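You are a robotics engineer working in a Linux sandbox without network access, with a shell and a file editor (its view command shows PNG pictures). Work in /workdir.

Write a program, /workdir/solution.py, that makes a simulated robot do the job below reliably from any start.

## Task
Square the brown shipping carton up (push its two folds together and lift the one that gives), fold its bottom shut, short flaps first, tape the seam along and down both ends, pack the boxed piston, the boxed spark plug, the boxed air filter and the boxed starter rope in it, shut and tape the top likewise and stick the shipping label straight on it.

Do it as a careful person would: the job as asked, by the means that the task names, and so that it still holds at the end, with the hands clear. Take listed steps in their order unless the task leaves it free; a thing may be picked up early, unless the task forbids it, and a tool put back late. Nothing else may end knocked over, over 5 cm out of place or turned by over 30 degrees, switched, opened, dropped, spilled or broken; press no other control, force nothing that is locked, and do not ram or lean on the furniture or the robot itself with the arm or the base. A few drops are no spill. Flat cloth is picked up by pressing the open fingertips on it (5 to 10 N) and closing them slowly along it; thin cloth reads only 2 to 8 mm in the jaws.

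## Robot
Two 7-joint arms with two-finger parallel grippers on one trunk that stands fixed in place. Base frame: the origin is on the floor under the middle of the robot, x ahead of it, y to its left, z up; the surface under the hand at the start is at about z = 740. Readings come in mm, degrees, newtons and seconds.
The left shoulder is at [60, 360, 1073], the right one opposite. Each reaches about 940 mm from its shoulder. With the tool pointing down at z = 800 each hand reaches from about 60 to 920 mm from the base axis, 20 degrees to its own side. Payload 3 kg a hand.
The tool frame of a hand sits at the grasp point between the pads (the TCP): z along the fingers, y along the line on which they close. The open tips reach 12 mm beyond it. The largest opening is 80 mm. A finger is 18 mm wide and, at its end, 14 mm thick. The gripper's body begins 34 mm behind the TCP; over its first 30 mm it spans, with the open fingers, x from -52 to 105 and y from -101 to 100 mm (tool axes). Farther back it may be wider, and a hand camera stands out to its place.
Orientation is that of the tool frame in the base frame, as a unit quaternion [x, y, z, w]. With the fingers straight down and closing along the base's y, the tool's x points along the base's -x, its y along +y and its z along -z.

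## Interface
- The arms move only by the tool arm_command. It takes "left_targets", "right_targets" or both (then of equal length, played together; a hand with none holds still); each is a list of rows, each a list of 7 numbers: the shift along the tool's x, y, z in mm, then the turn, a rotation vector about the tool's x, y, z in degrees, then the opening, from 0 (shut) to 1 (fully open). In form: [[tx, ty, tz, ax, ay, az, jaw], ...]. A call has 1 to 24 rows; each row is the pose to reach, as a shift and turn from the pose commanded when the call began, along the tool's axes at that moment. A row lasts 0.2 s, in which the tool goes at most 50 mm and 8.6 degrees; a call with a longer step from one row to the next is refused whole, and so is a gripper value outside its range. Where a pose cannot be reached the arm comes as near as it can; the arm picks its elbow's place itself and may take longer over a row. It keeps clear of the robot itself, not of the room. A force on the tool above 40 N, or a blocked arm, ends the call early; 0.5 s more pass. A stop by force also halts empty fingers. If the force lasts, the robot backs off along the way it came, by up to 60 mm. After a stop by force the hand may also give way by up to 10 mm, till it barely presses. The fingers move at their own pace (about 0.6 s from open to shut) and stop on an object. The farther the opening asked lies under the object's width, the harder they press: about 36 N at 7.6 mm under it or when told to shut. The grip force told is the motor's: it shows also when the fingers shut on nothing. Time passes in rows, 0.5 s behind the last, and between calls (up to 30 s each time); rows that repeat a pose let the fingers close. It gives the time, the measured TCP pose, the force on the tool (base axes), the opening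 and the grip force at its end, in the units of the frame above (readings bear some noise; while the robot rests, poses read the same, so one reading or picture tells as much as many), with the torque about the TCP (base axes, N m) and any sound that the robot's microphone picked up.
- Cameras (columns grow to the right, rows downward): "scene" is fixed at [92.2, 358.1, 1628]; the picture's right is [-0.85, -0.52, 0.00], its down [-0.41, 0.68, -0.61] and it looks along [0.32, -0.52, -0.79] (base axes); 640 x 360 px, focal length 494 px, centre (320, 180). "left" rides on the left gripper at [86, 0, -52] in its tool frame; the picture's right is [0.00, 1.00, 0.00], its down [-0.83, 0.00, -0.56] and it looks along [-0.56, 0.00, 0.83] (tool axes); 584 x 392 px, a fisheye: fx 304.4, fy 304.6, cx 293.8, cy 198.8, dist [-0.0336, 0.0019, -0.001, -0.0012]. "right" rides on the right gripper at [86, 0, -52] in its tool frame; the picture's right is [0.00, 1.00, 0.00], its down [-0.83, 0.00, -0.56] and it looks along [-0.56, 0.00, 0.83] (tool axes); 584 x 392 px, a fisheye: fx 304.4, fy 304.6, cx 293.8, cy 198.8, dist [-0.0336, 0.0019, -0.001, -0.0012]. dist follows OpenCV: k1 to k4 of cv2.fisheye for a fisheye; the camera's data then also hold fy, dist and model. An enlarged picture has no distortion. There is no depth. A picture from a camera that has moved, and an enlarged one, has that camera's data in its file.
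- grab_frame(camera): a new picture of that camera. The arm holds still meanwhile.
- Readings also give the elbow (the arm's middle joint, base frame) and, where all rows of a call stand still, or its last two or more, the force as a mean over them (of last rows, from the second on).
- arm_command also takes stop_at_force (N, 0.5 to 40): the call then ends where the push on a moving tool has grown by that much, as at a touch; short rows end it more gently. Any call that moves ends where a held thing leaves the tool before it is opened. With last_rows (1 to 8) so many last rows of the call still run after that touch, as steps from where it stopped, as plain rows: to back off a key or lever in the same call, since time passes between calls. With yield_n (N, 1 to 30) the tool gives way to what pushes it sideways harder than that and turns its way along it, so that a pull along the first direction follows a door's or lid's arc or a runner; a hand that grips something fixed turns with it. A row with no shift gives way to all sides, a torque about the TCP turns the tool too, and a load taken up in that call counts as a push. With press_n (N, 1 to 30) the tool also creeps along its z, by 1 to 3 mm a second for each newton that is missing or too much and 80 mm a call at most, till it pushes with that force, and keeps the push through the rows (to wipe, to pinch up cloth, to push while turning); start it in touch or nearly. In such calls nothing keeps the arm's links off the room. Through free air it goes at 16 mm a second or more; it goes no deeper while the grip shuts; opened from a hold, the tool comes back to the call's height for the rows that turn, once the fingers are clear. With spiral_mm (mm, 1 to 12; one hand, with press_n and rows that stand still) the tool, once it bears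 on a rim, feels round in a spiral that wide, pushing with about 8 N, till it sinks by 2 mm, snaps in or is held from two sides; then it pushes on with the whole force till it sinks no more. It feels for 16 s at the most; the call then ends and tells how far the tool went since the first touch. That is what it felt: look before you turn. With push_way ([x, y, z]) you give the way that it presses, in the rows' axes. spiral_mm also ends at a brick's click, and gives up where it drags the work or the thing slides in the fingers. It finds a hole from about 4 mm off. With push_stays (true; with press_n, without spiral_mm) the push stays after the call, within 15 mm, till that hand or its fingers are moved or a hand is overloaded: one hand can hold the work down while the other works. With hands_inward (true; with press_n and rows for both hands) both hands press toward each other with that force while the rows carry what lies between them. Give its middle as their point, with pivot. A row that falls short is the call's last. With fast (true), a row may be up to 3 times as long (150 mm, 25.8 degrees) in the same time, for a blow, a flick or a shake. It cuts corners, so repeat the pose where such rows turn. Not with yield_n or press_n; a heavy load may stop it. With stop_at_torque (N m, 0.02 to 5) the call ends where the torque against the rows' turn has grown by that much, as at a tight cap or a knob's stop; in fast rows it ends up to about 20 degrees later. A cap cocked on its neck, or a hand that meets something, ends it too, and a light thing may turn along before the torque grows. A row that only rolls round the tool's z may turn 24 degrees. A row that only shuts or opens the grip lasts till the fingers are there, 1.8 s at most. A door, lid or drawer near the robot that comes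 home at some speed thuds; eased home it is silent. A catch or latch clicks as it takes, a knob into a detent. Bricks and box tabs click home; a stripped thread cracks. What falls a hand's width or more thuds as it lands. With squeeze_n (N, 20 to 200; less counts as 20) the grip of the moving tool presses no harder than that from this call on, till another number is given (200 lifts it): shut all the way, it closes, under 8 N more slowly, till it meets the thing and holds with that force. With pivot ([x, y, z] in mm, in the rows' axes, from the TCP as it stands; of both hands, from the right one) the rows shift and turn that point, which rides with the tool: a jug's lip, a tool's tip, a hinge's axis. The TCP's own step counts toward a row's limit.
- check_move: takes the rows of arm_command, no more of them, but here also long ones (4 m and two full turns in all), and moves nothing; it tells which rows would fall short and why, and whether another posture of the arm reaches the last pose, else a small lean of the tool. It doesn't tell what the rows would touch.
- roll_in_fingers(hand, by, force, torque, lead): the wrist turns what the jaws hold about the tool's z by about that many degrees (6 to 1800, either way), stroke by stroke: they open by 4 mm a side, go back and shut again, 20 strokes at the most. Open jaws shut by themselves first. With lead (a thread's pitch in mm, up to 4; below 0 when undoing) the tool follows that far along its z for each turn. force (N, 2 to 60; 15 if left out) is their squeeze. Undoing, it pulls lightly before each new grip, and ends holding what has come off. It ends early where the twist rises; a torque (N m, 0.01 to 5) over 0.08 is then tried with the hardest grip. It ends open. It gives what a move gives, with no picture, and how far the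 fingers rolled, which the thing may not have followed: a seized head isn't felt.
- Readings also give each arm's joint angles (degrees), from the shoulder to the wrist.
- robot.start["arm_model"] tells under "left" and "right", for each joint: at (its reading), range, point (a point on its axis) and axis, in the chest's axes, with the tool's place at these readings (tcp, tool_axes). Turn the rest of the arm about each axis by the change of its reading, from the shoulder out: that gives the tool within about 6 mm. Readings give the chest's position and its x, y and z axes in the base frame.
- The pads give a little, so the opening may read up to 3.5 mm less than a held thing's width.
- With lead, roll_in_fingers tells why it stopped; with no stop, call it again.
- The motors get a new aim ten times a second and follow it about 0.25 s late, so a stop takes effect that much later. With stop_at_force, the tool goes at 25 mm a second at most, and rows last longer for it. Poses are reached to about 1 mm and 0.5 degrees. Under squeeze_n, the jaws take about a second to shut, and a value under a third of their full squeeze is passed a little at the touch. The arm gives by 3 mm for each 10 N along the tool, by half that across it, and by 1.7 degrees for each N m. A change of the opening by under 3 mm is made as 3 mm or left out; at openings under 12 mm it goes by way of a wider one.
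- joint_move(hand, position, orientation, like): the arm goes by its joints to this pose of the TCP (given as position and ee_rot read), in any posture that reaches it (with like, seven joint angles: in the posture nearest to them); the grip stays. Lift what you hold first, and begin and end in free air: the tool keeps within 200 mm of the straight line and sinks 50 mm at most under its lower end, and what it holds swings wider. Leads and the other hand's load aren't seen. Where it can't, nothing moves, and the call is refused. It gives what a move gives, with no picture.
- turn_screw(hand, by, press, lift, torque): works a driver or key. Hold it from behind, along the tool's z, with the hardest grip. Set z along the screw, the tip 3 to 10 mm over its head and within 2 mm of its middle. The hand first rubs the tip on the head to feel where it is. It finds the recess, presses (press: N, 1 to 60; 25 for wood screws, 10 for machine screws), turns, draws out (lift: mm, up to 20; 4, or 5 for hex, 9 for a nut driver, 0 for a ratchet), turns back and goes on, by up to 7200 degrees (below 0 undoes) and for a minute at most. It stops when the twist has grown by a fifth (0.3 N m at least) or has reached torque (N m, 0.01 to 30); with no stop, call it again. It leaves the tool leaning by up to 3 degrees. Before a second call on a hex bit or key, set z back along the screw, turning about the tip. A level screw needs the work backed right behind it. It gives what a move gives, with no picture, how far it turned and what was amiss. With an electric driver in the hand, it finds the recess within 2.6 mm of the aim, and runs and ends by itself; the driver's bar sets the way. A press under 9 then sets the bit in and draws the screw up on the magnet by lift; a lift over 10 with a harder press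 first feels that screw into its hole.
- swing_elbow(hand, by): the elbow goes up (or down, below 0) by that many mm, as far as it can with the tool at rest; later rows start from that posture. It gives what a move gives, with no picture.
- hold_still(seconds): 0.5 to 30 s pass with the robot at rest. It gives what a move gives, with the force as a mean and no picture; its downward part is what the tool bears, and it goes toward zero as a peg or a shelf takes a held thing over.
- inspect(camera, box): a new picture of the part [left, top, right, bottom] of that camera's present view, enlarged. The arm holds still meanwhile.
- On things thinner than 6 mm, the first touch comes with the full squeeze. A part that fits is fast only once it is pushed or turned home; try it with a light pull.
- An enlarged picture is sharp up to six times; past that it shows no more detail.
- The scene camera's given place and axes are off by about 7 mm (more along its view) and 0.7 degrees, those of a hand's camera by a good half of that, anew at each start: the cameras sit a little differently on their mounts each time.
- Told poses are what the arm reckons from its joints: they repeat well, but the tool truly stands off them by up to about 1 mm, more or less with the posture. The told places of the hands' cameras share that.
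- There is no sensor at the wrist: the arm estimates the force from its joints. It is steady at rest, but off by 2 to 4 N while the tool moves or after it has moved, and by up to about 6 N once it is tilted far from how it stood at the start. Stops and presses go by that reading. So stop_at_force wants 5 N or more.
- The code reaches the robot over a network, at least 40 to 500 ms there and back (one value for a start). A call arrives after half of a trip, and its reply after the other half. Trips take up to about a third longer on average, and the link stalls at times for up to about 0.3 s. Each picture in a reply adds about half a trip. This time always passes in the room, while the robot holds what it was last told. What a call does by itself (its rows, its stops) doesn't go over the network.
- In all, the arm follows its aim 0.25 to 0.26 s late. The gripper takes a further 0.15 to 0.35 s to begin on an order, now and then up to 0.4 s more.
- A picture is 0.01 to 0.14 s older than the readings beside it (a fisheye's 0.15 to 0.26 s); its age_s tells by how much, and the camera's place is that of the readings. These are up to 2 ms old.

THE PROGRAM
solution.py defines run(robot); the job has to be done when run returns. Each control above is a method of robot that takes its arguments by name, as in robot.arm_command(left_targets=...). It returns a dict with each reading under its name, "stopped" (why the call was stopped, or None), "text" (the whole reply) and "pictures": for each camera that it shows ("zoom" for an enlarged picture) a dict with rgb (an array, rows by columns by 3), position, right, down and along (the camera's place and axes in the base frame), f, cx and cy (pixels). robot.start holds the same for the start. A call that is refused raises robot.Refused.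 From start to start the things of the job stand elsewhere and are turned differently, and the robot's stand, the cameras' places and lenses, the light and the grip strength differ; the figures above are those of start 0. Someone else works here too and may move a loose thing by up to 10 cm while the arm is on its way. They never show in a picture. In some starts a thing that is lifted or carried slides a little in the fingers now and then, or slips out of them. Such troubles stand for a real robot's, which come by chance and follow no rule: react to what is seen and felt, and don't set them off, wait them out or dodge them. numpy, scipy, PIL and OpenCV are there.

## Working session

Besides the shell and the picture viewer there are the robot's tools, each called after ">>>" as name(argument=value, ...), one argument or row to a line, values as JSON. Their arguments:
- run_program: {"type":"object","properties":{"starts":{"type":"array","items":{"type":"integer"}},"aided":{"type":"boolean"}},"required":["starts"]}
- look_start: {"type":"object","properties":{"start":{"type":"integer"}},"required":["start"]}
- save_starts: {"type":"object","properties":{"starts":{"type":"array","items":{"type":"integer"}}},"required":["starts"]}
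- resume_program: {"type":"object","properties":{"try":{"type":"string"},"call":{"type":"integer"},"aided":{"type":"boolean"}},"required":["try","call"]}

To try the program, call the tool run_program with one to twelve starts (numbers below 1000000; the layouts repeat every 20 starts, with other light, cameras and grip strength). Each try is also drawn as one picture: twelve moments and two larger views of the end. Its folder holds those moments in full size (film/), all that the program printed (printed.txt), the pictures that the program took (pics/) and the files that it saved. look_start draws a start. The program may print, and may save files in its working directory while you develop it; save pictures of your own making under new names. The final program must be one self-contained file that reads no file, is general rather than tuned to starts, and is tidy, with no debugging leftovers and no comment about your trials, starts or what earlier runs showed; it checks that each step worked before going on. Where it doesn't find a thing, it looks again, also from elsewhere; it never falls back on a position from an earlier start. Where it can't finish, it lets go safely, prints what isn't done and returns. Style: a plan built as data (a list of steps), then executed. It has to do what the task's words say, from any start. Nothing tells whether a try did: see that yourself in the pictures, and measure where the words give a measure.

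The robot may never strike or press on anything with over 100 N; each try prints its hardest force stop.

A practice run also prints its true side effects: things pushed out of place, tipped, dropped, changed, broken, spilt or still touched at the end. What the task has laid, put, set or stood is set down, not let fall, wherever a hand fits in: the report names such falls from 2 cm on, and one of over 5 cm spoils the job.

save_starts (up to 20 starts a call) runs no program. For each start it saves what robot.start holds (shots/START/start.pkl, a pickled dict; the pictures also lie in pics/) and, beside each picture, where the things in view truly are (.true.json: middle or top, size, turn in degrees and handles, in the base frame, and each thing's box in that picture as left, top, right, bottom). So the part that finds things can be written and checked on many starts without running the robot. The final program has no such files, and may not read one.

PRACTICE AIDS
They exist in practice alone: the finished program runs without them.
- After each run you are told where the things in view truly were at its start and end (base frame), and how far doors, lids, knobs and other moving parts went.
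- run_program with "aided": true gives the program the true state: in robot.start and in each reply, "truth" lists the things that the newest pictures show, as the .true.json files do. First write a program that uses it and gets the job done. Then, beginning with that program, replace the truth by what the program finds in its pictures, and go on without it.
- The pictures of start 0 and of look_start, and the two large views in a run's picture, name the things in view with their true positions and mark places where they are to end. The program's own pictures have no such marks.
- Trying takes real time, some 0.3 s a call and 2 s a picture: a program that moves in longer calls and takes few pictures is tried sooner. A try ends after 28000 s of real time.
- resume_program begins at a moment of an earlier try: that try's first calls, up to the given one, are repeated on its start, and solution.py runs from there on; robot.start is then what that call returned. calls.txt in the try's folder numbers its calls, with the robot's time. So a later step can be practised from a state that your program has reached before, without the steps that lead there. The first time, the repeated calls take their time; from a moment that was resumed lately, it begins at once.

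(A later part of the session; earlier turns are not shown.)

>>> run_program(
  starts=[1207],
  aided=true,
)

```text
start 1207: the program ran to its end; ended at 151 s after 72 calls; force stops 0; side effects: none; picture: runs/110_start1207/film.png
truly, at the start (base frame, mm): brown shipping carton middle [630.0, -45.0, 742.0], turned -90.0 degrees; boxed piston middle [482.0, 267.0, 768.0], turned -86.0 degrees; brown shipping carton inside top [585.0, -45.0, 828.0], turned -90.0 degrees; boxed spark plug middle [600.0, 364.0, 753.0], turned -82.0 degrees; boxed air filter middle [566.0, 221.0, 757.0], turned -174.0 degrees; boxed starter rope middle [736.0, 314.0, 755.0], turned 76.0 degrees; shipping label middle [770.0, 200.0, 815.0], turned -90.0 degrees; brown shipping carton back wall middle [630.0, -215.0, 752.0], turned to 178.0 degrees (shut 90.0, open 0.0); brown shipping carton back top flap middle [724.0, -215.0, 752.0], turned to 0.0 degrees (shut 90.0, open 0.0); brown shipping carton back bottom flap middle [536.0, -215.0, 752.0], turned to 0.0 degrees (shut 90.0, open 0.0); brown shipping carton left wall middle [630.0, -10.0, 749.0], turned to 2.0 degrees (shut 90.0, open 0.0); brown shipping carton front top flap middle [724.0, -45.0, 742.0], turned to 0.0 degrees (shut 90.0, open 0.0); brown shipping carton front bottom flap middle [536.0, -45.0, 742.0], turned to 0.0 degrees (shut 90.0, open 0.0); brown shipping carton left top flap middle [720.0, -10.0, 749.0], turned to 0.0 degrees (shut 90.0, open 0.0); brown shipping carton left bottom flap middle [540.0, -10.0, 749.0], turned to 0.0 degrees (shut 90.0, open 0.0); label feeder middle [796.0, 200.0, 777.0], turned -90.0 degrees
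truly, at the end (base frame, mm): brown shipping carton middle [618.0, -176.0, 742.0], turned -90.0 degrees; boxed piston middle [482.0, 267.0, 768.0], turned -86.0 degrees; brown shipping carton inside top [573.0, -176.0, 828.0], turned -90.0 degrees; boxed spark plug middle [600.0, 364.0, 753.0], turned -82.0 degrees; boxed air filter middle [566.0, 221.0, 757.0], turned -174.0 degrees; boxed starter rope middle [736.0, 314.0, 755.0], turned 76.0 degrees; shipping label middle [770.0, 200.0, 815.0], turned -90.0 degrees; brown shipping carton back bottom flap middle [524.0, -207.0, 913.0], turned to 0.0 degrees (shut 90.0, open 0.0); brown shipping carton back wall middle [618.0, -207.0, 913.0], turned to 100.6 degrees (shut 90.0, open 0.0); brown shipping carton back top flap middle [711.0, -208.0, 913.0], turned to 0.0 degrees (shut 90.0, open 0.0); brown shipping carton left bottom flap middle [528.0, -70.0, 828.0], turned to 0.0 degrees (shut 90.0, open 0.0); brown shipping carton left wall middle [618.0, -70.0, 828.0], turned to 79.4 degrees (shut 90.0, open 0.0); brown shipping carton right bottom flap middle [527.0, -313.0, 827.0], turned to 0.0 degrees (shut 90.0, open 0.0); brown shipping carton right wall middle [617.0, -314.0, 827.0], turned to 79.4 degrees (shut 90.0, open 0.0); brown shipping carton left top flap middle [708.0, -70.0, 828.0], turned to 0.0 degrees (shut 90.0, open 0.0); brown shipping carton right top flap middle [707.0, -314.0, 827.0], turned to -0.0 degrees (shut 90.0, open 0.0)
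truly, parts that move: brown shipping carton back wall turns from 90 (shut) to 0 (open) degrees: 178 at the start, 45 to 178 on the way, 100.6 at the end; brown shipping carton back top flap turns from 90 (shut) to 0 (open) degrees: 0 at the start, 0 to 0 on the way, 0 at the end; brown shipping carton back bottom flap turns from 90 (shut) to 0 (open) degrees: 0 at the start, 0 to 0 on the way, 0 at the end; brown shipping carton left wall turns from 90 (shut) to 0 (open) degrees: 2 at the start, 2 to 135 on the way, 79.4 at the end; brown shipping carton front top flap turns from 90 (shut) to 0 (open) degrees: 0 at the start, 0 to 0.1 on the way, 0.1 at the end; brown shipping carton front bottom flap turns from 90 (shut) to 0 (open) degrees: 0 at the start, 0 to 0.1 on the way, 0.1 at the end; brown shipping carton left top flap turns from 90 (shut) to 0 (open) degrees: 0 at the start, 0 to 0 on the way, 0 at the end; brown shipping carton left bottom flap turns from 90 (shut) to 0 (open) degrees: 0 at the start, 0 to 0 on the way, 0 at the end
done
```

```bash
cd /workdir; awk '/^== 1 /,0' runs/110_start1207/log.txt | sed 's/ | q[lr] [^|]*//g; s/  */ /g' | grep -v "withdraw\|ready\|approach\|back_off" | cut -c1-150 | head -48
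```

```text
== 1 square the carton up [42s] #26 real 46
 v09 tube .33,1.00/.16,.89/.17,.81 [ 628.2 -130.8] 269.7 skew -88 [] | -90 0 1s
 . #33 make_room+13 | l z793 d[-0.1 -0.4 0.4] F[-0.3 0. 1.4] w35.7 | r z793 d[0.1 0.6 0.5] F[0. 1.6 0.2] w36.1| qr [3,31,6,121,-6,28,-76]
 . #34 make_room+14 | l z768 d[ 0.2 -0.1 -0.2] F[ 0.8 -0.6 -1. ] w35.7 | r z768 d[-0.3 0.8 0. ] F[0.8 1.7 0.6] w36.1| qr [4,35,5,120,-6,26,-76]
 . #35 make_room+15 | l z765 d[0.1 0.1 7.2] F[-2.9 3.6 11.6] w35.7 | r z765 d[0. 0.6 7.4] F[-5. 0.6 15.4] w36.3| qr [4,35,5,120,-6,25,-76]
 . #36 make_room+17 | l z764 d[ 3.6 -0.1 6.9] F[3.2 1.8 9.4] w35.1 | r z765 d[3.5 0.4 7.6] F[ 5.6 0.5 13.6] w35.3| qr [4,34,5,122,-7,24,-75]
 . #37 make_room+18 | l z773 d[0.5 0.2 0.8] F[-1.7 0.1 -1. ] w35.7 | r z773 d[-0.6 0.1 0.2] F[0.6 1.2 0.7] w36.1| qr [4,32,6,123,-7,24,-75]
 v10 tube .33,1.00/.15,.90/.14,.79 [ 616. -130.4] 270.1 skew -88 [] | -90 0 2s
 jm left [ 45. 2. -20. 108. 1. 71. -65.] like [ 52. 2. -27.]
 . #47 square_up+10 | l z786 d[0.3 0. 0.4] F[0.1 0.9 1.4] w35.7 | r z788 d[-0.3 -0.4 -0.4] F[0. 1. 0.5] w36.1| qr [2,30,-1,123,-25,29,-66]
 . #48 square_up+11 | l z768 d[-0.2 0. 0.2] F[ 1.4 -0.9 0.9] w35.7 | r z770 d[-0.3 -0.2 -0.3] F[0.8 1. 0.6] w36.1| qr [3,33,-1,122,-25,28,-65]
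 . #49 square_up+12 | l z756 d[ 0.6 -0.3 0.6] F[ 0.1 -0.2 0. ] w35.7 | r z759 d[-0.1 0.5 0.4] F[-0.3 2.1 0.7] w36.1| qr [3,34,-2,122,-26,27,-65]
 . #50 square_up+13 | l z756 d[ 2.2 10.1 0.4] F[-1.5 21.4 2.3] w35.7 | r z759 d[ -0.7 -10.1 0.4] F[ -0.3 -18.8 1.5] w36.1| qr [4,34,-2,122,-26,27,-63]
 . #51 square_up+14 | l z756 d[ 2.3 10. 0.4] F[-0.1 21.2 1.6] w35.7 | r z773 d[ -0.4 -10.3 -0.4] F[ -0.9 -19.5 0.1] w36.1| qr [4,32,-1,122,-26,29,-63]
 . #53 square_up+16 | l z758 d[0.9 2.3 0.2] F[-1.9 6.8 -1.3] w35.7 | r z926 d[0.8 0. 6. ] F[-1. -4.7 12.2] w36.1| qr [22,22,-4,114,-46,68,-45]
 T 16 [617.0, -178.0, 747.0] -90 3 lw=90
 . #54 square_up+17 | l z778 d[-0. -0.5 0.4] F[-0.7 -0.1 0.4] w35.7 | r z923 d[-0. 1.2 2.9] F[-1. -2.6 7.3] w36.1
 T 17 [617.0, -177.0, 742.0] -90 0 lw=89
 . #57 square_up+20 | r z885 d[-0.2 1.7 1.3] F[0.1 1.8 2.7] w36.1
 T 20 [617.0, -177.0, 742.0] -90 0 lw=129 rw=129
 . #58 square_up+21 | r z872 d[0. 0. 0.] F[-0.5 0.5 2.9] w36.1
 T 21 [618.0, -176.0, 742.0] -90 0 lw=135 rw=135
 . #59 square_up+22 | r z923 d[ 0.2 -1.3 -0.5] F[-0.4 -0.5 -0.1] w36.1
 T 22 [618.0, -176.0, 742.0] -90 0 lw=98
 . #60 square_up+23 | r z959 d[ 0.2 -0.2 0.2] F[ 0.2 0.8 -0.2] w36.1
 T 23 [618.0, -176.0, 742.0] -90 0 lw=80
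 . #61 square_up+24 | r z989 d[-0.2 0.1 0.4] F[-1.3 1.1 0.3] w36.1
 T 24 [618.0, -176.0, 742.0] -90 0 lw=79
 v11 tube .09,.89/.30,.72/.41,.95 [ 618.6 -188.4] 269.7 err [0.8 3.4] -0.3 skew -15 [] | -90 0 lw=79 rw=79 2s
== end [151s] real 159
```

```bash
cd /workdir; wc -l src/*.py; grep -n "def " src/skills.py; cat src/mk
```

```text
   436 src/core.py
   126 src/dbg.py
    45 src/eyes_truth.py
   178 src/find.py
    56 src/plan.py
   860 src/skills.py
   300 src/view.py
  2001 total
21:def way_up(side, pose):
28:def entering(pairs):
33:def on_folds(fold, along, angle, slide, left_tilt, squeeze, right_tilt, press):
42:def squeezing(tube):
53:    def poses(self, c, yaw, roll, tilt, squeeze=12):
59:    def route(self, stages):
71:    def of(cls, carton, index):
78:    def point(self, angle, reach, off):
81:    def on_edge(self, angle, lift=0):
85:    def leading(self, angle, reach=48, off=0):
88:    def pinched(self, jaw):
92:def rolling(carton, along, height, lean=0):
99:def gun_way(gun, side='right'):
108:def laying_over(place):
115:def gun_route(carton):
122:def pressing(point, back, jaw, lean=25):
128:def straddling(carton, angle, lift=0):
135:def beside_seam(carton, lift):
139:def pinching(bend, forward, tilt, jaw=0, back=0):
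147:def label_way(label):
154:def laying(carton, slope, tilt, lift=0, jaw=0, back=0):
163:def grips(box, obstacles):
176:def drags(box, way, obstacles):
185:def on_stack(carton, side, height):
190:def way_down(grip):
196:def shut(poses):
205:    def __init__(self, robot):
219:    def lift(self, side):
222:    def park(self, side):
226:    def approach(self, pairs):
233:    def withdraw(self, *sides):
236:    def grasp(self, side, way, name, finder):
252:    def pick_up(self, side, width):
258:    def put_back(self, side):
280:    def release(self, side):
284:    def feel_for_loss(self, side):
294:    def back_off(self, side):
305:    def retire(self, side):
308:    def let_go(self):
318:    def see_carton(self, finder, z=TABLE):
325:    def see(self, name, side, finder):
330:    def clutter(self, but=None):
336:    def survey(self):
354:    def check_found(self):
357:    def choose_berth(self):
364:        def merit(place):
373:    def room_for_squaring(self, flat):
383:        def merit(goal):
394:    def make_room(self):
402:        def pair(k, height):
415:    def square_up(self):
421:        def leaning(*angles, press=0):
442:    def check_square(self):
447:    def transport(self, clasp, stages):
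465:    def stand_up(self):
472:    def turn_upright(self):
483:    def berthed(self, finder, z):
494:    def check_standing(self, z):
501:    def tip_flap(self, flap, angle, final, dwell):
514:    def crease_flap(self, flap, dwell):
524:    def ease_stack(self, carton, way):
536:    def fold(self, z, index):
553:    def check_folded(self, z, index):
560:    def see_boxes(self, name):
567:    def draw_clear(self, name, obstacles):
571:        def merit(way):
587:    def easiest(self, options):
597:    def centre_box(self, middle, width):
605:    def pack(self, name):
635:    def check_packed(self, name):
643:    def room_for_hand(self, *poses):
646:    def take_gun(self, side, gun, route):
659:    def move_gun(self, side, gun, goal):
665:    def pass_gun(self):
670:        def merit(goal):
677:    def tip_gun(self, gun, home):
689:    def return_gun(self):
707:    def check_gun_back(self):
710:    def hold_shut(self, carton, route, hub):
727:    def bear(self, pose, normal, force, unloaded):
741:    def roll_tape(self, carton):
776:    def tape(self, z):
788:    def check_taped(self, z):
801:    def press(self, spot):
806:    def lay_label(self):
835:    def label_on_carton(self):
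841:    def press_label(self):
850:    def check_label(self):
854:    def clear_hands(self):
858:    def check_clear(self):
#!/usr/bin/env python3
"""src/mk [-f] [try first_step] [-l last_step] [-x extra.py]: builds solution.py (-f: final, without the development part)"""
import sys, os, pickle, base64, glob, py_compile
os.chdir('/workdir'); a = sys.argv[1:]
def opt(flag):
    if flag in a: i = a.index(flag); v = a[i + 1]; del a[i:i + 2]; return v
last, extra = opt('-l'), opt('-x')
s = '\n\n\n'.join(open(f'src/{f}.py').read().strip('\n') for f in ('core', 'view', 'find', 'skills', 'plan')) + '\n'
if '-f' not in a:
    state, first, call = '', 0, 0
    if a:
        d = glob.glob(f'runs/{a[0]}*')[0]; first = int(a[1]); call, st = pickle.load(open(f'{d}/s{first:02d}.pkl', 'rb')); state = base64.b64encode(pickle.dumps(st)).decode()
        print('resume', os.path.basename(d), call)
    s += '\n' + open('dev/model.py').read() + f'\nSTATE, FIRST, LAST, CALL0 = {state!r}, {first}, {int(last) + 1 if last else None}, {call}\n' + open('src/dbg.py').read()
    if extra: s += '\n' + open(extra).read()
open('solution.py', 'w').write(s); py_compile.compile('solution.py', doraise=True); print('ok', s.count('\n'), 'lines')
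```

```bash
cd /workdir; src/mk -f; sed -n 1,500p src/skills.py
```

```text
ok 1832 lines
# ---------------------------------------------------------------- poses of the hands

ALOFT = 1270.0                          # the tape gun swings clear of the carton at this height
CARRY = 1060.0                          # a box carried at this height clears the standing flaps
DEEPEST = TABLE + 35                    # how low the left hand goes in the carton
SQUARE_YAW = 266.0                      # the flat carton's heading at which both arms squeeze best
LEG = 48.0                              # how far the tape runs down an end wall
SAG = 4.0                               # how far the roller sinks when the gun is lifted by its handle
HANDLE_END = -92.0                      # from the gun's usual grip
SPARE_Y = -600.0                        # out here the table has room for the gun, wherever the carton has strayed
LABEL_OFFSET = -43.0                    # from the seam to the label's middle
GUN_GRIP = tool_axes(vec(sin(26), 0, -cos(26)), X)      # so that the handle rests against the hand
GUN_RODS = [(vec(-105, 0, 0), vec(0, 0, 0), 16, 4), (vec(40, 5, 0), vec(170, -25, 0), 26, 5), (vec(48, 48, 0), vec(95, 48, 0), 28, 2)]
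PARTS = {'tape gun': [(vec(-52, 0, 0), vec(130, 22, 28)), (vec(150, -15, 0), vec(80, 60, 52)),
                      *[(HUB, vec(a, b, 52)) for a, b in ((108, 40), (80, 80), (40, 108))]],
         'label': [(-FEEDER[2] / 2 * Z, LABEL + FEEDER[2] * Z), (vec(0, 26, -FEEDER[2] / 2), FEEDER)]}
RISING = [(2, 0, 3, 22, 12, 0), (7, 0, 3, 22, 12, 0), (12, 0, 3, 18, 12, 0), (20, 8, 3, 12, 14, 0), (30, 20, 3, 10, 18, 0),
          (45, 48, 3, 8, 24, 0), (60, 85, 14, 6, 30, 0), (75, 120, 28, 4, 38, 0), (84, 135, 34, 2, 44, 3), (90, 135, 34, 0, 46, 6)]


def way_up(side, pose):
    """Out of a wall's way: up, then on up to where the arm is at ease while the hand rights itself."""
    lean = level(-pose.R[:, 2], 0)
    righted = Rotation.align_vectors([-Z], [pose.R[:, 2]])[0].as_matrix() @ pose.R
    return [pose.by(60 * Z + 25 * lean), Pose(at_ease(side, pose.p + 90 * lean, HIGH), righted, pose.jaw)]


def entering(pairs):
    """Each hand's path through its share of these pairs of poses, with the ways down to it and up from it."""
    return [[*way_up(side, path[0])[::-1], *path, *way_up(side, path[-1])] for side, path in zip(SIDES, zip(*pairs))]


def on_folds(fold, along, angle, slide, left_tilt, squeeze, right_tilt, press):
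    """The hands on the two folds of the lying tube, opened to this angle and slid along from where its low fold was."""
    low, inset = fold + slide * along, squeeze / 2 - BOARD * sin(angle)
    left = on_wall(low + inset * along + (2 * TIP_X * sin(left_tilt) - .5) * Z, -along, Z, left_tilt, 36)
    high = low + (LENGTH - inset + WIDTH * cos(angle)) * along + (WIDTH * sin(angle) + BOARD - press) * Z
    right = on_wall(high, along, Z, -right_tilt, 36)
    return left, right.by(8.4 * right.R[:, 2])


def squeezing(tube):
    """How the hands raise the lying tube: their poses by its angle, and the pairs to go through, the first still off the folds."""
    angle = min(90 + tube.skew, 80)
    stages = [[np.interp(angle, *np.array(RISING).T[[0, i]]) for i in range(6)]] + [stage for stage in RISING if stage[0] > angle + 1]
    pair = partial(on_folds, level(tube.c - ((LENGTH + WIDTH * cos(angle)) / 2 + stages[0][1]) * tube.along, TABLE + BOARD), tube.along)
    return pair, [pair(*stages[0][:3], -20, *stages[0][4:])] + [pair(*stage) for stage in stages]


class Clasp(namedtuple('Clasp', 'back up lead jaw')):
    """Both hands on the end walls: the fingers lie `back` and `up` from the walls' middle, and the hands are rolled by `lead`."""

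    def poses(self, c, yaw, roll, tilt, squeeze=12):
        along = heading(yaw)
        middle = c + turn(along, -roll) @ (self.back * heading(yaw + 90) + self.up * Z)
        return [on_wall(middle + k * (LENGTH / 2 + BOARD - squeeze / 2) * along, k * along, turn(along, -roll - self.lead) @ Z, tilt, self.jaw)
                for k in (-1, 1)]

    def route(self, stages):
        """The poses for each of the stages (middle, yaw, roll, hands' tilt), between two that stand off the walls."""
        return [self.poses(*stages[0], -36), *[self.poses(*stage) for stage in stages], self.poses(*stages[-1], -36)]


STANDING_UP, TURNING_OVER, SHIFTING = Clasp(-28, 35, 10, 14), Clasp(0, -18, 0, 36), Clasp(0, 25, 0, 36)


class Flap(namedtuple('Flap', 'hinge inward R')):
    """A point of a flap's hinge, the way it folds, and how the hand is turned that works on it."""

    @classmethod
    def of(cls, carton, index):
        k, R = (1, -1, -1, 1)[index], tool_axes(-Z, -carton.across)
        if index > 1:
            return cls(carton.c + k * WIDTH / 2 * carton.across + WALL / 2 * Z, -k * carton.across, R)
        hinge = carton.c + k * LENGTH / 2 * carton.along + 23 * heading(carton.yaw + 90 + carton.skew) + (WALL / 2 - 4) * Z
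        return cls(hinge, -k * carton.along, R)

    def point(self, angle, reach, off):
        return self.hinge + reach * (Z * cos(angle) + self.inward * sin(angle)) + off * (Z * sin(angle) - self.inward * cos(angle))

    def on_edge(self, angle, lift=0):
        edge = self.point(angle, FLAP, BOARD / 2) + BOARD / 2 * sin(angle) * Z
        return Pose(edge - 7 * self.inward * sin(angle) ** 8 + (TIP + lift) * Z, self.R, 0)

    def leading(self, angle, reach=48, off=0):
        return Pose(self.point(angle, reach, BOARD + off) - self.inward * (28 + TIP_Y * np.clip((95 - angle) / 10, 0, 1)) + TIP * Z, self.R, 56)

    def pinched(self, jaw):
        return Pose(self.hinge + self.inward * (jaw / 2 - BOARD) + (TIP - 41) * Z, self.R, jaw)


def rolling(carton, along, height, lean=0):
    """The right hand's pose for the roller's axis that far along the seam and over it; lean tips the handle ahead."""
    nose, trail = -(Z * cos(lean) + carton.along * sin(lean)), Z * sin(lean) - carton.along * cos(lean)
    axes = np.column_stack([nose, trail, np.cross(nose, trail)])
    return Pose(carton.top + along * carton.along + height * Z - axes @ (ROLLER - SAG * Z), axes @ GUN_GRIP, 0)


def gun_way(gun, side='right'):
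    """A hand's way down to the gun, kept off the shoulder. An upturned gun is taken by its handle's end, so that it hangs."""
    nose = heading(gun.yaw)
    grip = Pose(gun.c + HANDLE_END * nose - 11 * Z, tool_axes(-Z, nose), 46) if gun.lean else Pose(gun.c, gun.axes @ GUN_GRIP, 46)
    reach = level(grip.p - SHOULDER[side], 0)
    out, back = (unit(reach) * max(0, excess) for excess in (440 - np.linalg.norm(reach), np.linalg.norm(reach) - 600))
    return [grip.by(out - back).at(ALOFT), grip.by(out + 130 * Z), grip.by(out / 3 + 70 * Z), grip.by(35 * Z), grip]


def laying_over(place):
    """The way on which the hanging gun is swung past the vertical and laid on its other side, its nose pointing ahead."""
    arc = [Pose(place + (HANDLE_END + 320 * (1 - cos(angle))) * X + 290 * sin(angle) * Z, turn(Y, -min(55, 1.2 * angle)) @ tool_axes(-Z, -X), 46)
           for angle in (90, 75, 60, 45, 30, 15, 7, 0)]
    return [Pose(at_ease('right', place, ALOFT), arc[-1].R, 46), arc[0].by(60 * Z), *arc]


def gun_route(carton):
    """The poses through which the gun passes when it tapes."""
    roller, near = partial(rolling, carton), -carton.across
    return [roller(-115, 0).by(160 * near).at(ALOFT), roller(-175, 50).by(110 * near), roller(-160, -60), roller(-130, 18), roller(-100, 12),
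            roller(0, 12, 10), roller(112, 12, 10), roller(112, 12, 63), roller(135, -66, 63), roller(140, -66, 34), roller(200, 60, 25)]


def pressing(point, back, jaw, lean=25):
    """The edges of both fingertips on a level face, the hand leaning toward `back`."""
    R = tool_axes(-Z * cos(lean) - back * sin(lean), back)
    return Pose(point - R @ vec(TIP_X * (lean > 0), 0, TIP), R, jaw)


def straddling(carton, angle, lift=0):
    """One fingertip on each long flap where they stand at this angle, so that the push has no sideways part."""
    apart = WIDTH / 2 - 64 * sin(angle - 6) + BOARD * cos(angle)
    point = carton.top + 75 * carton.along + (64 * cos(angle) + BOARD * (sin(angle) - 1) + lift) * Z
    return pressing(point, heading(carton.yaw - 148), min(80, 2 * apart / cos(32)))


def beside_seam(carton, lift):
    return pressing(carton.top + 15 * carton.along - 64 * carton.across + lift * Z, -carton.across, 30)


def pinching(bend, forward, tilt, jaw=0, back=0):
    """The left hand on the label's end, which rises by tilt from where it bends."""
    R = tool_axes(forward * cos(tilt) - Z * sin(tilt), np.cross(forward, Z))
    tips = bend - (22 + back) * R[:, 2]
    R = turn(Z * cos(tilt) + forward * sin(tilt), 20) @ R
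    return Pose(tips - TIP * R[:, 2], R, jaw)


def label_way(label):
    """The left hand's way to the end of the label that stands out from its feeder."""
    forward = heading(label.yaw + 90)
    pinch = pinching(label.c - 19 * forward, forward, 35, 56)
    return [pinch.by(200 * Z - 25 * forward), pinch.by(-25 * forward), pinch]


def laying(carton, slope, tilt, lift=0, jaw=0, back=0):
    """The left hand on the label whose far end lies on the near long flap, while the rest of it rises at this slope."""
    far_end = carton.top + LABEL_OFFSET * carton.across + LABEL[1] / 2 * carton.along
    return pinching(far_end + LABEL[1] * 2 / 3 * (Z * sin(slope) - carton.along * cos(slope)) + lift * Z, carton.along, tilt, jaw, back)


Grip = namedtuple('Grip', 'merit pose width hang')


def grips(box, obstacles):
    """The grips across a box that clear its neighbours, rolled if need be; the box then hangs that far below the TCP."""
    for quarter, roll, play in product(range(4), (0, -6, 6, -12, 12, -17, 17), (22, 14)):
        length, width = box.size[[quarter % 2, 1 - quarter % 2]]
        toward, jaw = heading(box.yaw + 90 * quarter), width + play
        point = box.c + np.clip(49 - length / 2, 0, length / 2 - 11) * toward
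        height = max(box.size[2] - 6, 29, TIP + 5 + (jaw / 2 + TIP_Y) * abs(sin(roll)))
        pose = Pose(level(point, TABLE + height), turn(toward, roll) @ tool_axes(-Z, toward), jaw)
        room = clearance(obstacles, hand_points(pose))
        if width < 62 and room > 6:
            yield Grip(min(room, 20) / 4 - abs(roll) / 4 + (play - 22) / 3, pose, width, height - width / 2 * abs(sin(roll)))


def drags(box, way, obstacles):
    """The poses in which the shut fingertips can drag a box that way, leaning off its neighbours if need be."""
    for yaw, lean in product(range(0, 360, 30), (0, 20, 35)):
        pose = pressing(box.c + box.size[2] / 2 * Z, heading(yaw), 0, lean)
        room = min(clearance(obstacles, hand_points(pose.by(k * way))) for k in (0, 1))
        if room > 6:
            yield Grip(min(room, 20) / 4 - lean / 15, pose, 0, 0)


def on_stack(carton, side, height):
    """The left hand's pose at this height over the carton's floor, at its near (-1) or far (1) stack."""
    return Pose(level(carton.c + 28 * side * carton.across, TABLE + BOARD + height), tool_axes(-Z, -side * carton.across), 0)


def way_down(grip):
    """The left hand's way to a grip, from where the arm is at ease."""
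    top = Pose(at_ease('left', grip.p, HIGH), tool_axes(-Z, level(grip.R[:, 0], 0)), grip.jaw)
    return [top, grip.by(120 * Z), grip.by(70 * Z), grip.by(35 * Z), grip]


def shut(poses):
    return [pose.opened(0) for pose in poses]


# ---------------------------------------------------------------- the job

class Job:
    """The steps of the job and their checks; each raises Trouble if it finds something amiss."""

    def __init__(self, robot):
        self.hands = Hands(robot)
        self.eyes = Eyes(robot, self.hands)
        self.edge = self.berth = None
        self.carton = Carton(vec(500, -180, TABLE), 280)
        self.things = {}                # what lies on the table, by name
        self.held = {}                  # for a hand that holds something: its name and the way down to where it belongs
        self.homes = {}                 # where the things lay that have been picked up
        self.stacks = {-1: 0, 1: 0}     # heights of the near and the far stack in the carton
        self.folding = False            # whether a fold has been begun and not finished
        self.sight = (None, None)       # the finder and the hands' state of the last look at the carton

    # ------------------------------------------------------------ small moves and looks

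    def lift(self, side):
        self.hands.go(side, self.hands.aim[side].at(max(HIGH, self.hands.aim[side].p[2])), speed=35, loose=side not in self.held)

    def park(self, side):
        if max(self.hands.aim[side].gap(PARKED[side])) > 5:
            self.hands.ready(side, [PARKED[side]])

    def approach(self, pairs):
        """Brings both hands to just above the first of these pairs of poses, ready to follow them."""
        self.park('left')
        left, right = entering(pairs)
        self.hands.ready('left', left, self.hands.ready('right', right))
        self.hands.both((left[1], right[1]), speed=35)

    def withdraw(self, *sides):
        self.hands.move(speed=30, loose=True, **{side: way_up(side, self.hands.aim[side]) for side in sides})

    def grasp(self, side, way, name, finder):
        """Goes down the way, sees from above the grip that the thing is still there, and shuts the fingers on it."""
        hands, thing, (*descent, close, grip) = self.hands, self.things[name], way
        hands.go(side, *descent, speed=35)
        hands.trim(side)
        view = self.eyes.view(side)
        sightings = (finder([view.from_nearer(by)], thing, 20) for by in (0, 5, -5, 10, -10))
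        require(any(seen and np.linalg.norm(seen.c - thing.c) < 14 and abs(wrap(seen.yaw - thing.yaw)) < 8 for seen in sightings),
                f'the {name} is no longer where it was')
        hands.go(side, close, speed=15)
        hands.go(side, grip, touch=8)
        require(hands.pose(side).p[2] < grip.p[2] + 5, f'something is in the way to the {name}')
        hands.set_jaw(side, 0, 6)
        self.held[side] = name, way
        self.homes.setdefault(name, thing)

    def pick_up(self, side, width):
        hands, (name, (*descent, close, _)) = self.hands, self.held[side]
        hands.go(side, close.opened(0), speed=7)
        require(abs(hands.pose(side).jaw - width) < 6, f'the {name} is not in the hand')
        hands.go(side, *shut(descent[::-1]), speed=25)

    def put_back(self, side):
        """Sets what the hand holds down where it belongs. A gun that meets something there is bound for the spare place."""
        hands, (name, way) = self.hands, self.held[side]
        pose, top = hands.aim[side], way[0].p[2]
        eased = pose._replace(p=at_ease(side, pose.p, top))
        hands.go(side, pose.toward(eased, 4)[0].at(min(pose.p[2] + 100, top)), eased, speed=25)
        hands.ready(side, shut(way))
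        try:
            hands.go(side, way[1].opened(0), speed=25)
            hands.go(side, *shut(way[2:-1]), speed=12)
        except Trouble:
            if side == 'right':
                aside = (SPARE_Y - way[-1].p[1]) * Y
                self.held[side] = name, [pose.by(aside) for pose in way]
                self.things[name] = self.things[name]._replace(c=self.things[name].c + aside)
            raise
        hands.go(side, way[-1].opened(0).by(-3 * Z), touch=6)
        hands.set_jaw(side, way[-1].jaw)
        self.release(side)
        hands.go(side, way[-2], speed=12, loose=True)
        hands.go(side, *way[-3:0:-1], way[0].at(HIGH), speed=35)

    def release(self, side):
        self.held.pop(side, None)
        self.hands.arms[side].load = []

    def feel_for_loss(self, side):
        """If the fingers have shut on nothing, what they held is to be sought below them."""
        if side in self.held:
            self.hands.set_jaw(side, 0)
            pose, name = self.hands.pose(side), self.held[side][0]
            if pose.jaw < 10:
                thing = self.things[name]
                self.things[name] = thing._replace(c=level(pose.p, thing.c[2]))
                self.release(side)

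    def back_off(self, side):
        hands, pose = self.hands, self.hands.aim[side]
        if pose.p[2] < HIGH - 5:
            loose = pose if side in self.held else pose.opened(min(80, pose.jaw + 20))
            hands.go(side, *[loose] * 3, loose.by(20 * self.carton.outward(pose.p) + 10 * Z), speed=8, loose=True)
            hands.go(side, hands.aim[side].at(max(1015, pose.p[2] + 30)), speed=15, loose=True)
            if side not in self.held:
                if self.held:           # out from under the other arm
                    hands.shift(side, 80 * unit(level(SHOULDER[side] - pose.p, 0)) + 15 * Z, speed=15)
                self.withdraw(side)

    def retire(self, side):
        (self.put_back if side in self.held else self.park)(side)

    def let_go(self):
        """Backs both hands out of whatever they were at, the empty one first unless it is hindered, and puts back what they hold."""
        for order in (1, 1, -1, 1):
            try:
                for move, side in product((self.feel_for_loss, self.back_off, self.retire), sorted(SIDES, key=self.held.__contains__)[::order]):
                    move(side)
                return
            except (Trouble, self.hands.robot.Refused) as trouble:
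                print(f'A hand is hindered: {trouble}.')

    def see_carton(self, finder, z=TABLE):
        if self.sight[0] is not finder or self.sight[1] is not self.hands.reply:
            self.park('left')
            self.carton = self.eyes.find('carton', 'right', finder, self.carton._replace(c=level(self.carton.c, z)), height=1300)
            self.sight = (finder, self.hands.reply)
        return self.carton

    def see(self, name, side, finder):
        self.park(SIDES[side == 'left'])
        self.things[name] = self.eyes.find(name, side, finder, self.things[name])
        return self.things[name]

    def clutter(self, but=None):
        return [part for name, thing in self.things.items() if name != but
                for part in ([thing.part(*part) for part in PARTS[name]] if name in PARTS else [thing])]

    # ------------------------------------------------------------ surveying

    def survey(self):
        """Finds the table's edge and everything on the table."""
        eyes = self.eyes
        right, left = eyes.scan('right'), eyes.scan('left')
        edge = self.edge = find_table_edge([right[2], left[2]])
        searches = [('carton', 'right', right[2:3], find_tube, Carton(vec(edge + 170, -180, TABLE), 280), 240),
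                    ('tape gun', 'right', right[3:], find_gun, Thing(vec(edge + 180, -500, TABLE + 29), 0, np.zeros(3)), 150),
                    ('label', 'left', left[2:], find_label, Thing(vec(edge + 330, 170, TABLE + FEEDER[2]), 270, LABEL), 300)]
        searches += [(name, 'left', left[::2], partial(find_box, name), Thing(vec(edge + 230, 170, TABLE), 0, size), 300)
                     for name, (size, *_) in BOXES.items()]
        searches += [('leaflet', 'right', right[:3], find_leaflet, Thing(vec(edge + 510, -220, TABLE + 133), 270, LEAFLET, -27), 240)]
        for name, side, views, finder, guess, reach in searches:
            self.park(SIDES[side == 'left'])
            self.things[name] = finder(views, guess, reach) or eyes.find(name, side, finder, guess, reach)
        self.carton = self.things.pop('carton')
        for arm in self.hands.arms.values():
            arm.obstacles = [self.things['leaflet']]

    def check_found(self):
        require(self.things.keys() == {*BOXES, *PARTS, 'leaflet'}, 'not all things are found')

    def choose_berth(self):
        """Where the carton is worked on: within easy reach, and with room for the hands at both its ends and at the gun and the label."""
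        x, y, yaw = (np.interp(self.edge, (230, 330, 430), values) for values in ((452, 498, 532), (-200, -200, -180), (250, 241, 236)))
        easiest, clutter = Carton(vec(x, y, UPRIGHT), yaw), self.clutter()
        gun, label = self.homes.get('tape gun', self.things['tape gun']), self.things['label']
        fetching = np.vstack([hand_points(gun_way(gun)[-1]), hand_points(label_way(label)[1])])

        def merit(place):
            hands = [hand_points(pose) for pose in TURNING_OVER.poses(place.c, place.yaw, 180, 118, -36)]
            room = min(clearance(clutter, np.vstack(hands)), clearance(clutter, place.box.points()) - 20, clearance([place.box], fetching))
            return min(room, 15) - np.linalg.norm(place.c - easiest.c) / 10

        self.berth = max((easiest._replace(c=easiest.c + vec(x, y, 0)) for x in (-15, 0, 15) for y in range(-45, 76, 15)), key=merit)

    # ------------------------------------------------------------ squaring

    def room_for_squaring(self, flat):
        """The nearest place for the flat carton where the hands fit beside both folds."""
        clutter = self.clutter()
        points = np.vstack([thing.points() for thing in clutter])
        points = points[points[:, 2] < TABLE + 140]
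        paths = zip(*squeezing(Carton(np.zeros(3), 0, -88))[1])
        hands = np.vstack([hand_points(pose) for path in paths for a, b in zip(path, path[1:]) for pose in [a, *a.toward(b, 2)][:2]])
        hands = np.unique(hands[hands[:, 2] < TABLE + FEEDER[2] + 10].round(), axis=0)
        untouched = min(5, flat.distances(points).min())

        def merit(goal):
            room = clearance(clutter, level(goal.c, 0) + hands @ goal.axes.T)
            way = [Thing(flat.c + k * (goal.c - flat.c), flat.yaw + k * (goal.yaw - flat.yaw), flat.size) for k in (.25, .5, .75, 1)]
            rubbing = max(untouched - min(step.distances(points).min() for step in way), self.edge + 90 - goal.c[0], 0)
            moved = np.linalg.norm(goal.c - flat.c) + 2 * abs(goal.yaw - flat.yaw)
            cramped = max(0, abs(goal.yaw - SQUARE_YAW) - (goal.c[0] - 320) / 20) + max(0, abs(goal.c[0] - 530) - 90) / 4
            return min(room, 14) + 2 * min(room, 7) - 2 * rubbing - .04 * moved - 2 * (moved > 0) - 2 * cramped

        return max((Thing(flat.c + vec(x, y, 0), yaw, flat.size) for x in range(-90, 76, 15) for y in range(-75, 76, 15)
                    for yaw in (flat.yaw, *(SQUARE_YAW + np.arange(-12, 13, 6)))), key=merit)

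    def make_room(self):
        """Slides the flat carton under the fingertips to where it can be squared."""
        hands, tube = self.hands, self.see_carton(find_tube)
        flat = Thing(level(tube.c, TABLE + 5), tube.yaw, vec(LENGTH + WIDTH, WALL + 2 * FLAP, 10))
        goal = self.room_for_squaring(flat)
        if tube.skew > -80 or np.allclose([*goal.c, goal.yaw], [*flat.c, flat.yaw]):
            return

        def pair(k, height):
            c, along = flat.c + k * (goal.c - flat.c), heading(flat.yaw + k * (goal.yaw - flat.yaw))
            return [Pose(level(c + off * along, TABLE + height + TIP), tool_axes(-Z, np.sign(off) * along), 36) for off in (-95, 135)]

        self.approach([pair(k, 10) for k in (0, .5, 1)])
        hands.both(pair(0, 40), speed=20)
        hands.both(pair(0, 16), speed=8)
        hands.both(pair(0, 5), speed=2)
        self.carton = tube._replace(c=goal.c, yaw=goal.yaw)
        hands.both(*[pair(k, 5) for k in np.linspace(.2, 1, 5)], speed=6, spin=2)
        hands.both(pair(1, 20), speed=5)
        self.withdraw(*SIDES)

    def square_up(self):
        """Squeezes the folds together, lifts the one that gives and bends the tube past square, so that it stays."""
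        self.make_room()
        hands, tube = self.hands, self.see_carton(find_tube)
        along, (pair, (wide, *rising)) = tube.along, squeezing(tube)

        def leaning(*angles, press=0):
            return [pair(angle, 135, 0, 0, 46, press)[1] for angle in angles]

        self.approach([wide, *rising])
        hands.both([pose.by(30 * Z) for pose in wide], speed=15)
        hands.both([pose.by(12 * Z) for pose in wide], speed=6)
        hands.both(wide, speed=4)
        hands.both(rising[0], speed=3)
        hands.both(rising[1], speed=2)
        self.carton = tube._replace(c=tube.c + 45 * along)
        hands.both(*rising[2:], speed=5, spin=2)
        hands.shift('left', -20 * along + 20 * Z, speed=5)
        self.withdraw('left')
        self.park('left')
        hands.go('right', *leaning(100, 110, 120, 128, press=6), speed=6)
        hands.go('right', *leaning(138, press=6), touch=10)
        hands.go('right', *leaning(125, 112, 100), speed=8)
        hands.shift('right', 25 * along + 35 * Z, speed=6)
        hands.shift('right', 40 * along + 30 * Z, speed=15)
        self.withdraw('right')

    def check_square(self):
        require(abs(self.see_carton(find_tube).skew) < 20, 'the carton does not stay square')

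    # ------------------------------------------------------------ carrying the carton

    def transport(self, clasp, stages):
        """Clasps the carton by its end walls, carries it through the stages and lets go."""
        hands, (wide, *pairs, free) = self.hands, clasp.route(stages)
        self.approach([wide, *pairs, free])
        hands.both(wide, speed=15)
        unloaded = hands.force('left') - hands.force('right')
        hands.both(pairs[0], speed=4)
        require((unloaded - hands.force('left') + hands.force('right')) @ heading(stages[0][1]) > 10, 'the carton is not between the hands')
        try:
            hands.both(*pairs[1:-1], speed=14, spin=5)
        except Trouble:
            hands.both([hands.aim[side].at(TABLE + 35) for side in SIDES], touch=8)
            raise
        self.carton = Carton(*stages[-1][:2])
        hands.both(pairs[-1], speed=4)
        hands.both(free, speed=6)
        self.withdraw(*SIDES)

    def stand_up(self):
        """Stands the tube on its top flaps at the berth."""
        self.choose_berth()
        tube, goal, yaw = self.see_carton(find_tube), level(self.berth.c, ON_FLAPS), self.berth.yaw
        self.transport(STANDING_UP, [(tube.c + lift * Z, tube.yaw, 0, 45) for lift in (0, 70)] + [
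            (goal + lift * Z, yaw, roll, tilt) for lift, roll, tilt in ((55, 25, 55), (55, 60, 70), (35, 90, 82), (10, 90, 82), (-1, 90, 82))])

    def turn_upright(self):
        """Rolls the carton over, onto its taped bottom."""
        self.choose_berth()
        carton, goal, yaw = self.see_carton(find_shut_carton, ON_FLAPS), self.berth.c, self.berth.yaw
        if gapes(self.eyes.views['right'], carton):
            self.carton = Carton(level(carton.c, UPRIGHT), carton.yaw)
            return
        self.transport(TURNING_OVER, [(carton.c + lift * Z, carton.yaw, 0, 47) for lift in (0, 40)]
                       + [(level(goal, ON_FLAPS + 55), yaw, roll, 55 + roll / 3) for roll in range(0, 181, 30)]
                       + [(goal + lift * Z, yaw, 180, 118) for lift in (10, -1)])

    def berthed(self, finder, z):
        """The carton as it is seen; if it has strayed from its berth, it is first carried back where the arms can do so."""
        carton, goal = self.see_carton(finder, z), self.berth._replace(c=level(self.berth.c, z))
        if np.linalg.norm(carton.c - goal.c) > 35 or abs(wrap(carton.yaw - goal.yaw)) > 9:
            stages = [(at.c + lift * Z, at.yaw, 0, 43) for at, lift in ((carton, 0), (carton, 15), (goal, 15), (goal, 8), (goal, -1))]
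            ease, clasp = max((min(map(self.hands.ease, SIDES, entering(clasp.route(stages)))), clasp) for clasp in (SHIFTING, SHIFTING._replace(lead=25)))
            if ease > 0:
                self.transport(clasp, stages)
                self.carton = goal._replace(flaps=carton.flaps)
        return self.see_carton(finder, z)

    def check_standing(self, z):
        require(abs(self.carton.c[2] - z) < 5, 'the carton has not been turned')
        carton = self.see_carton(find_carton, z)
        require(gapes(self.eyes.views['right'], carton), 'the carton is not open at the top')

    # ------------------------------------------------------------ flaps
```

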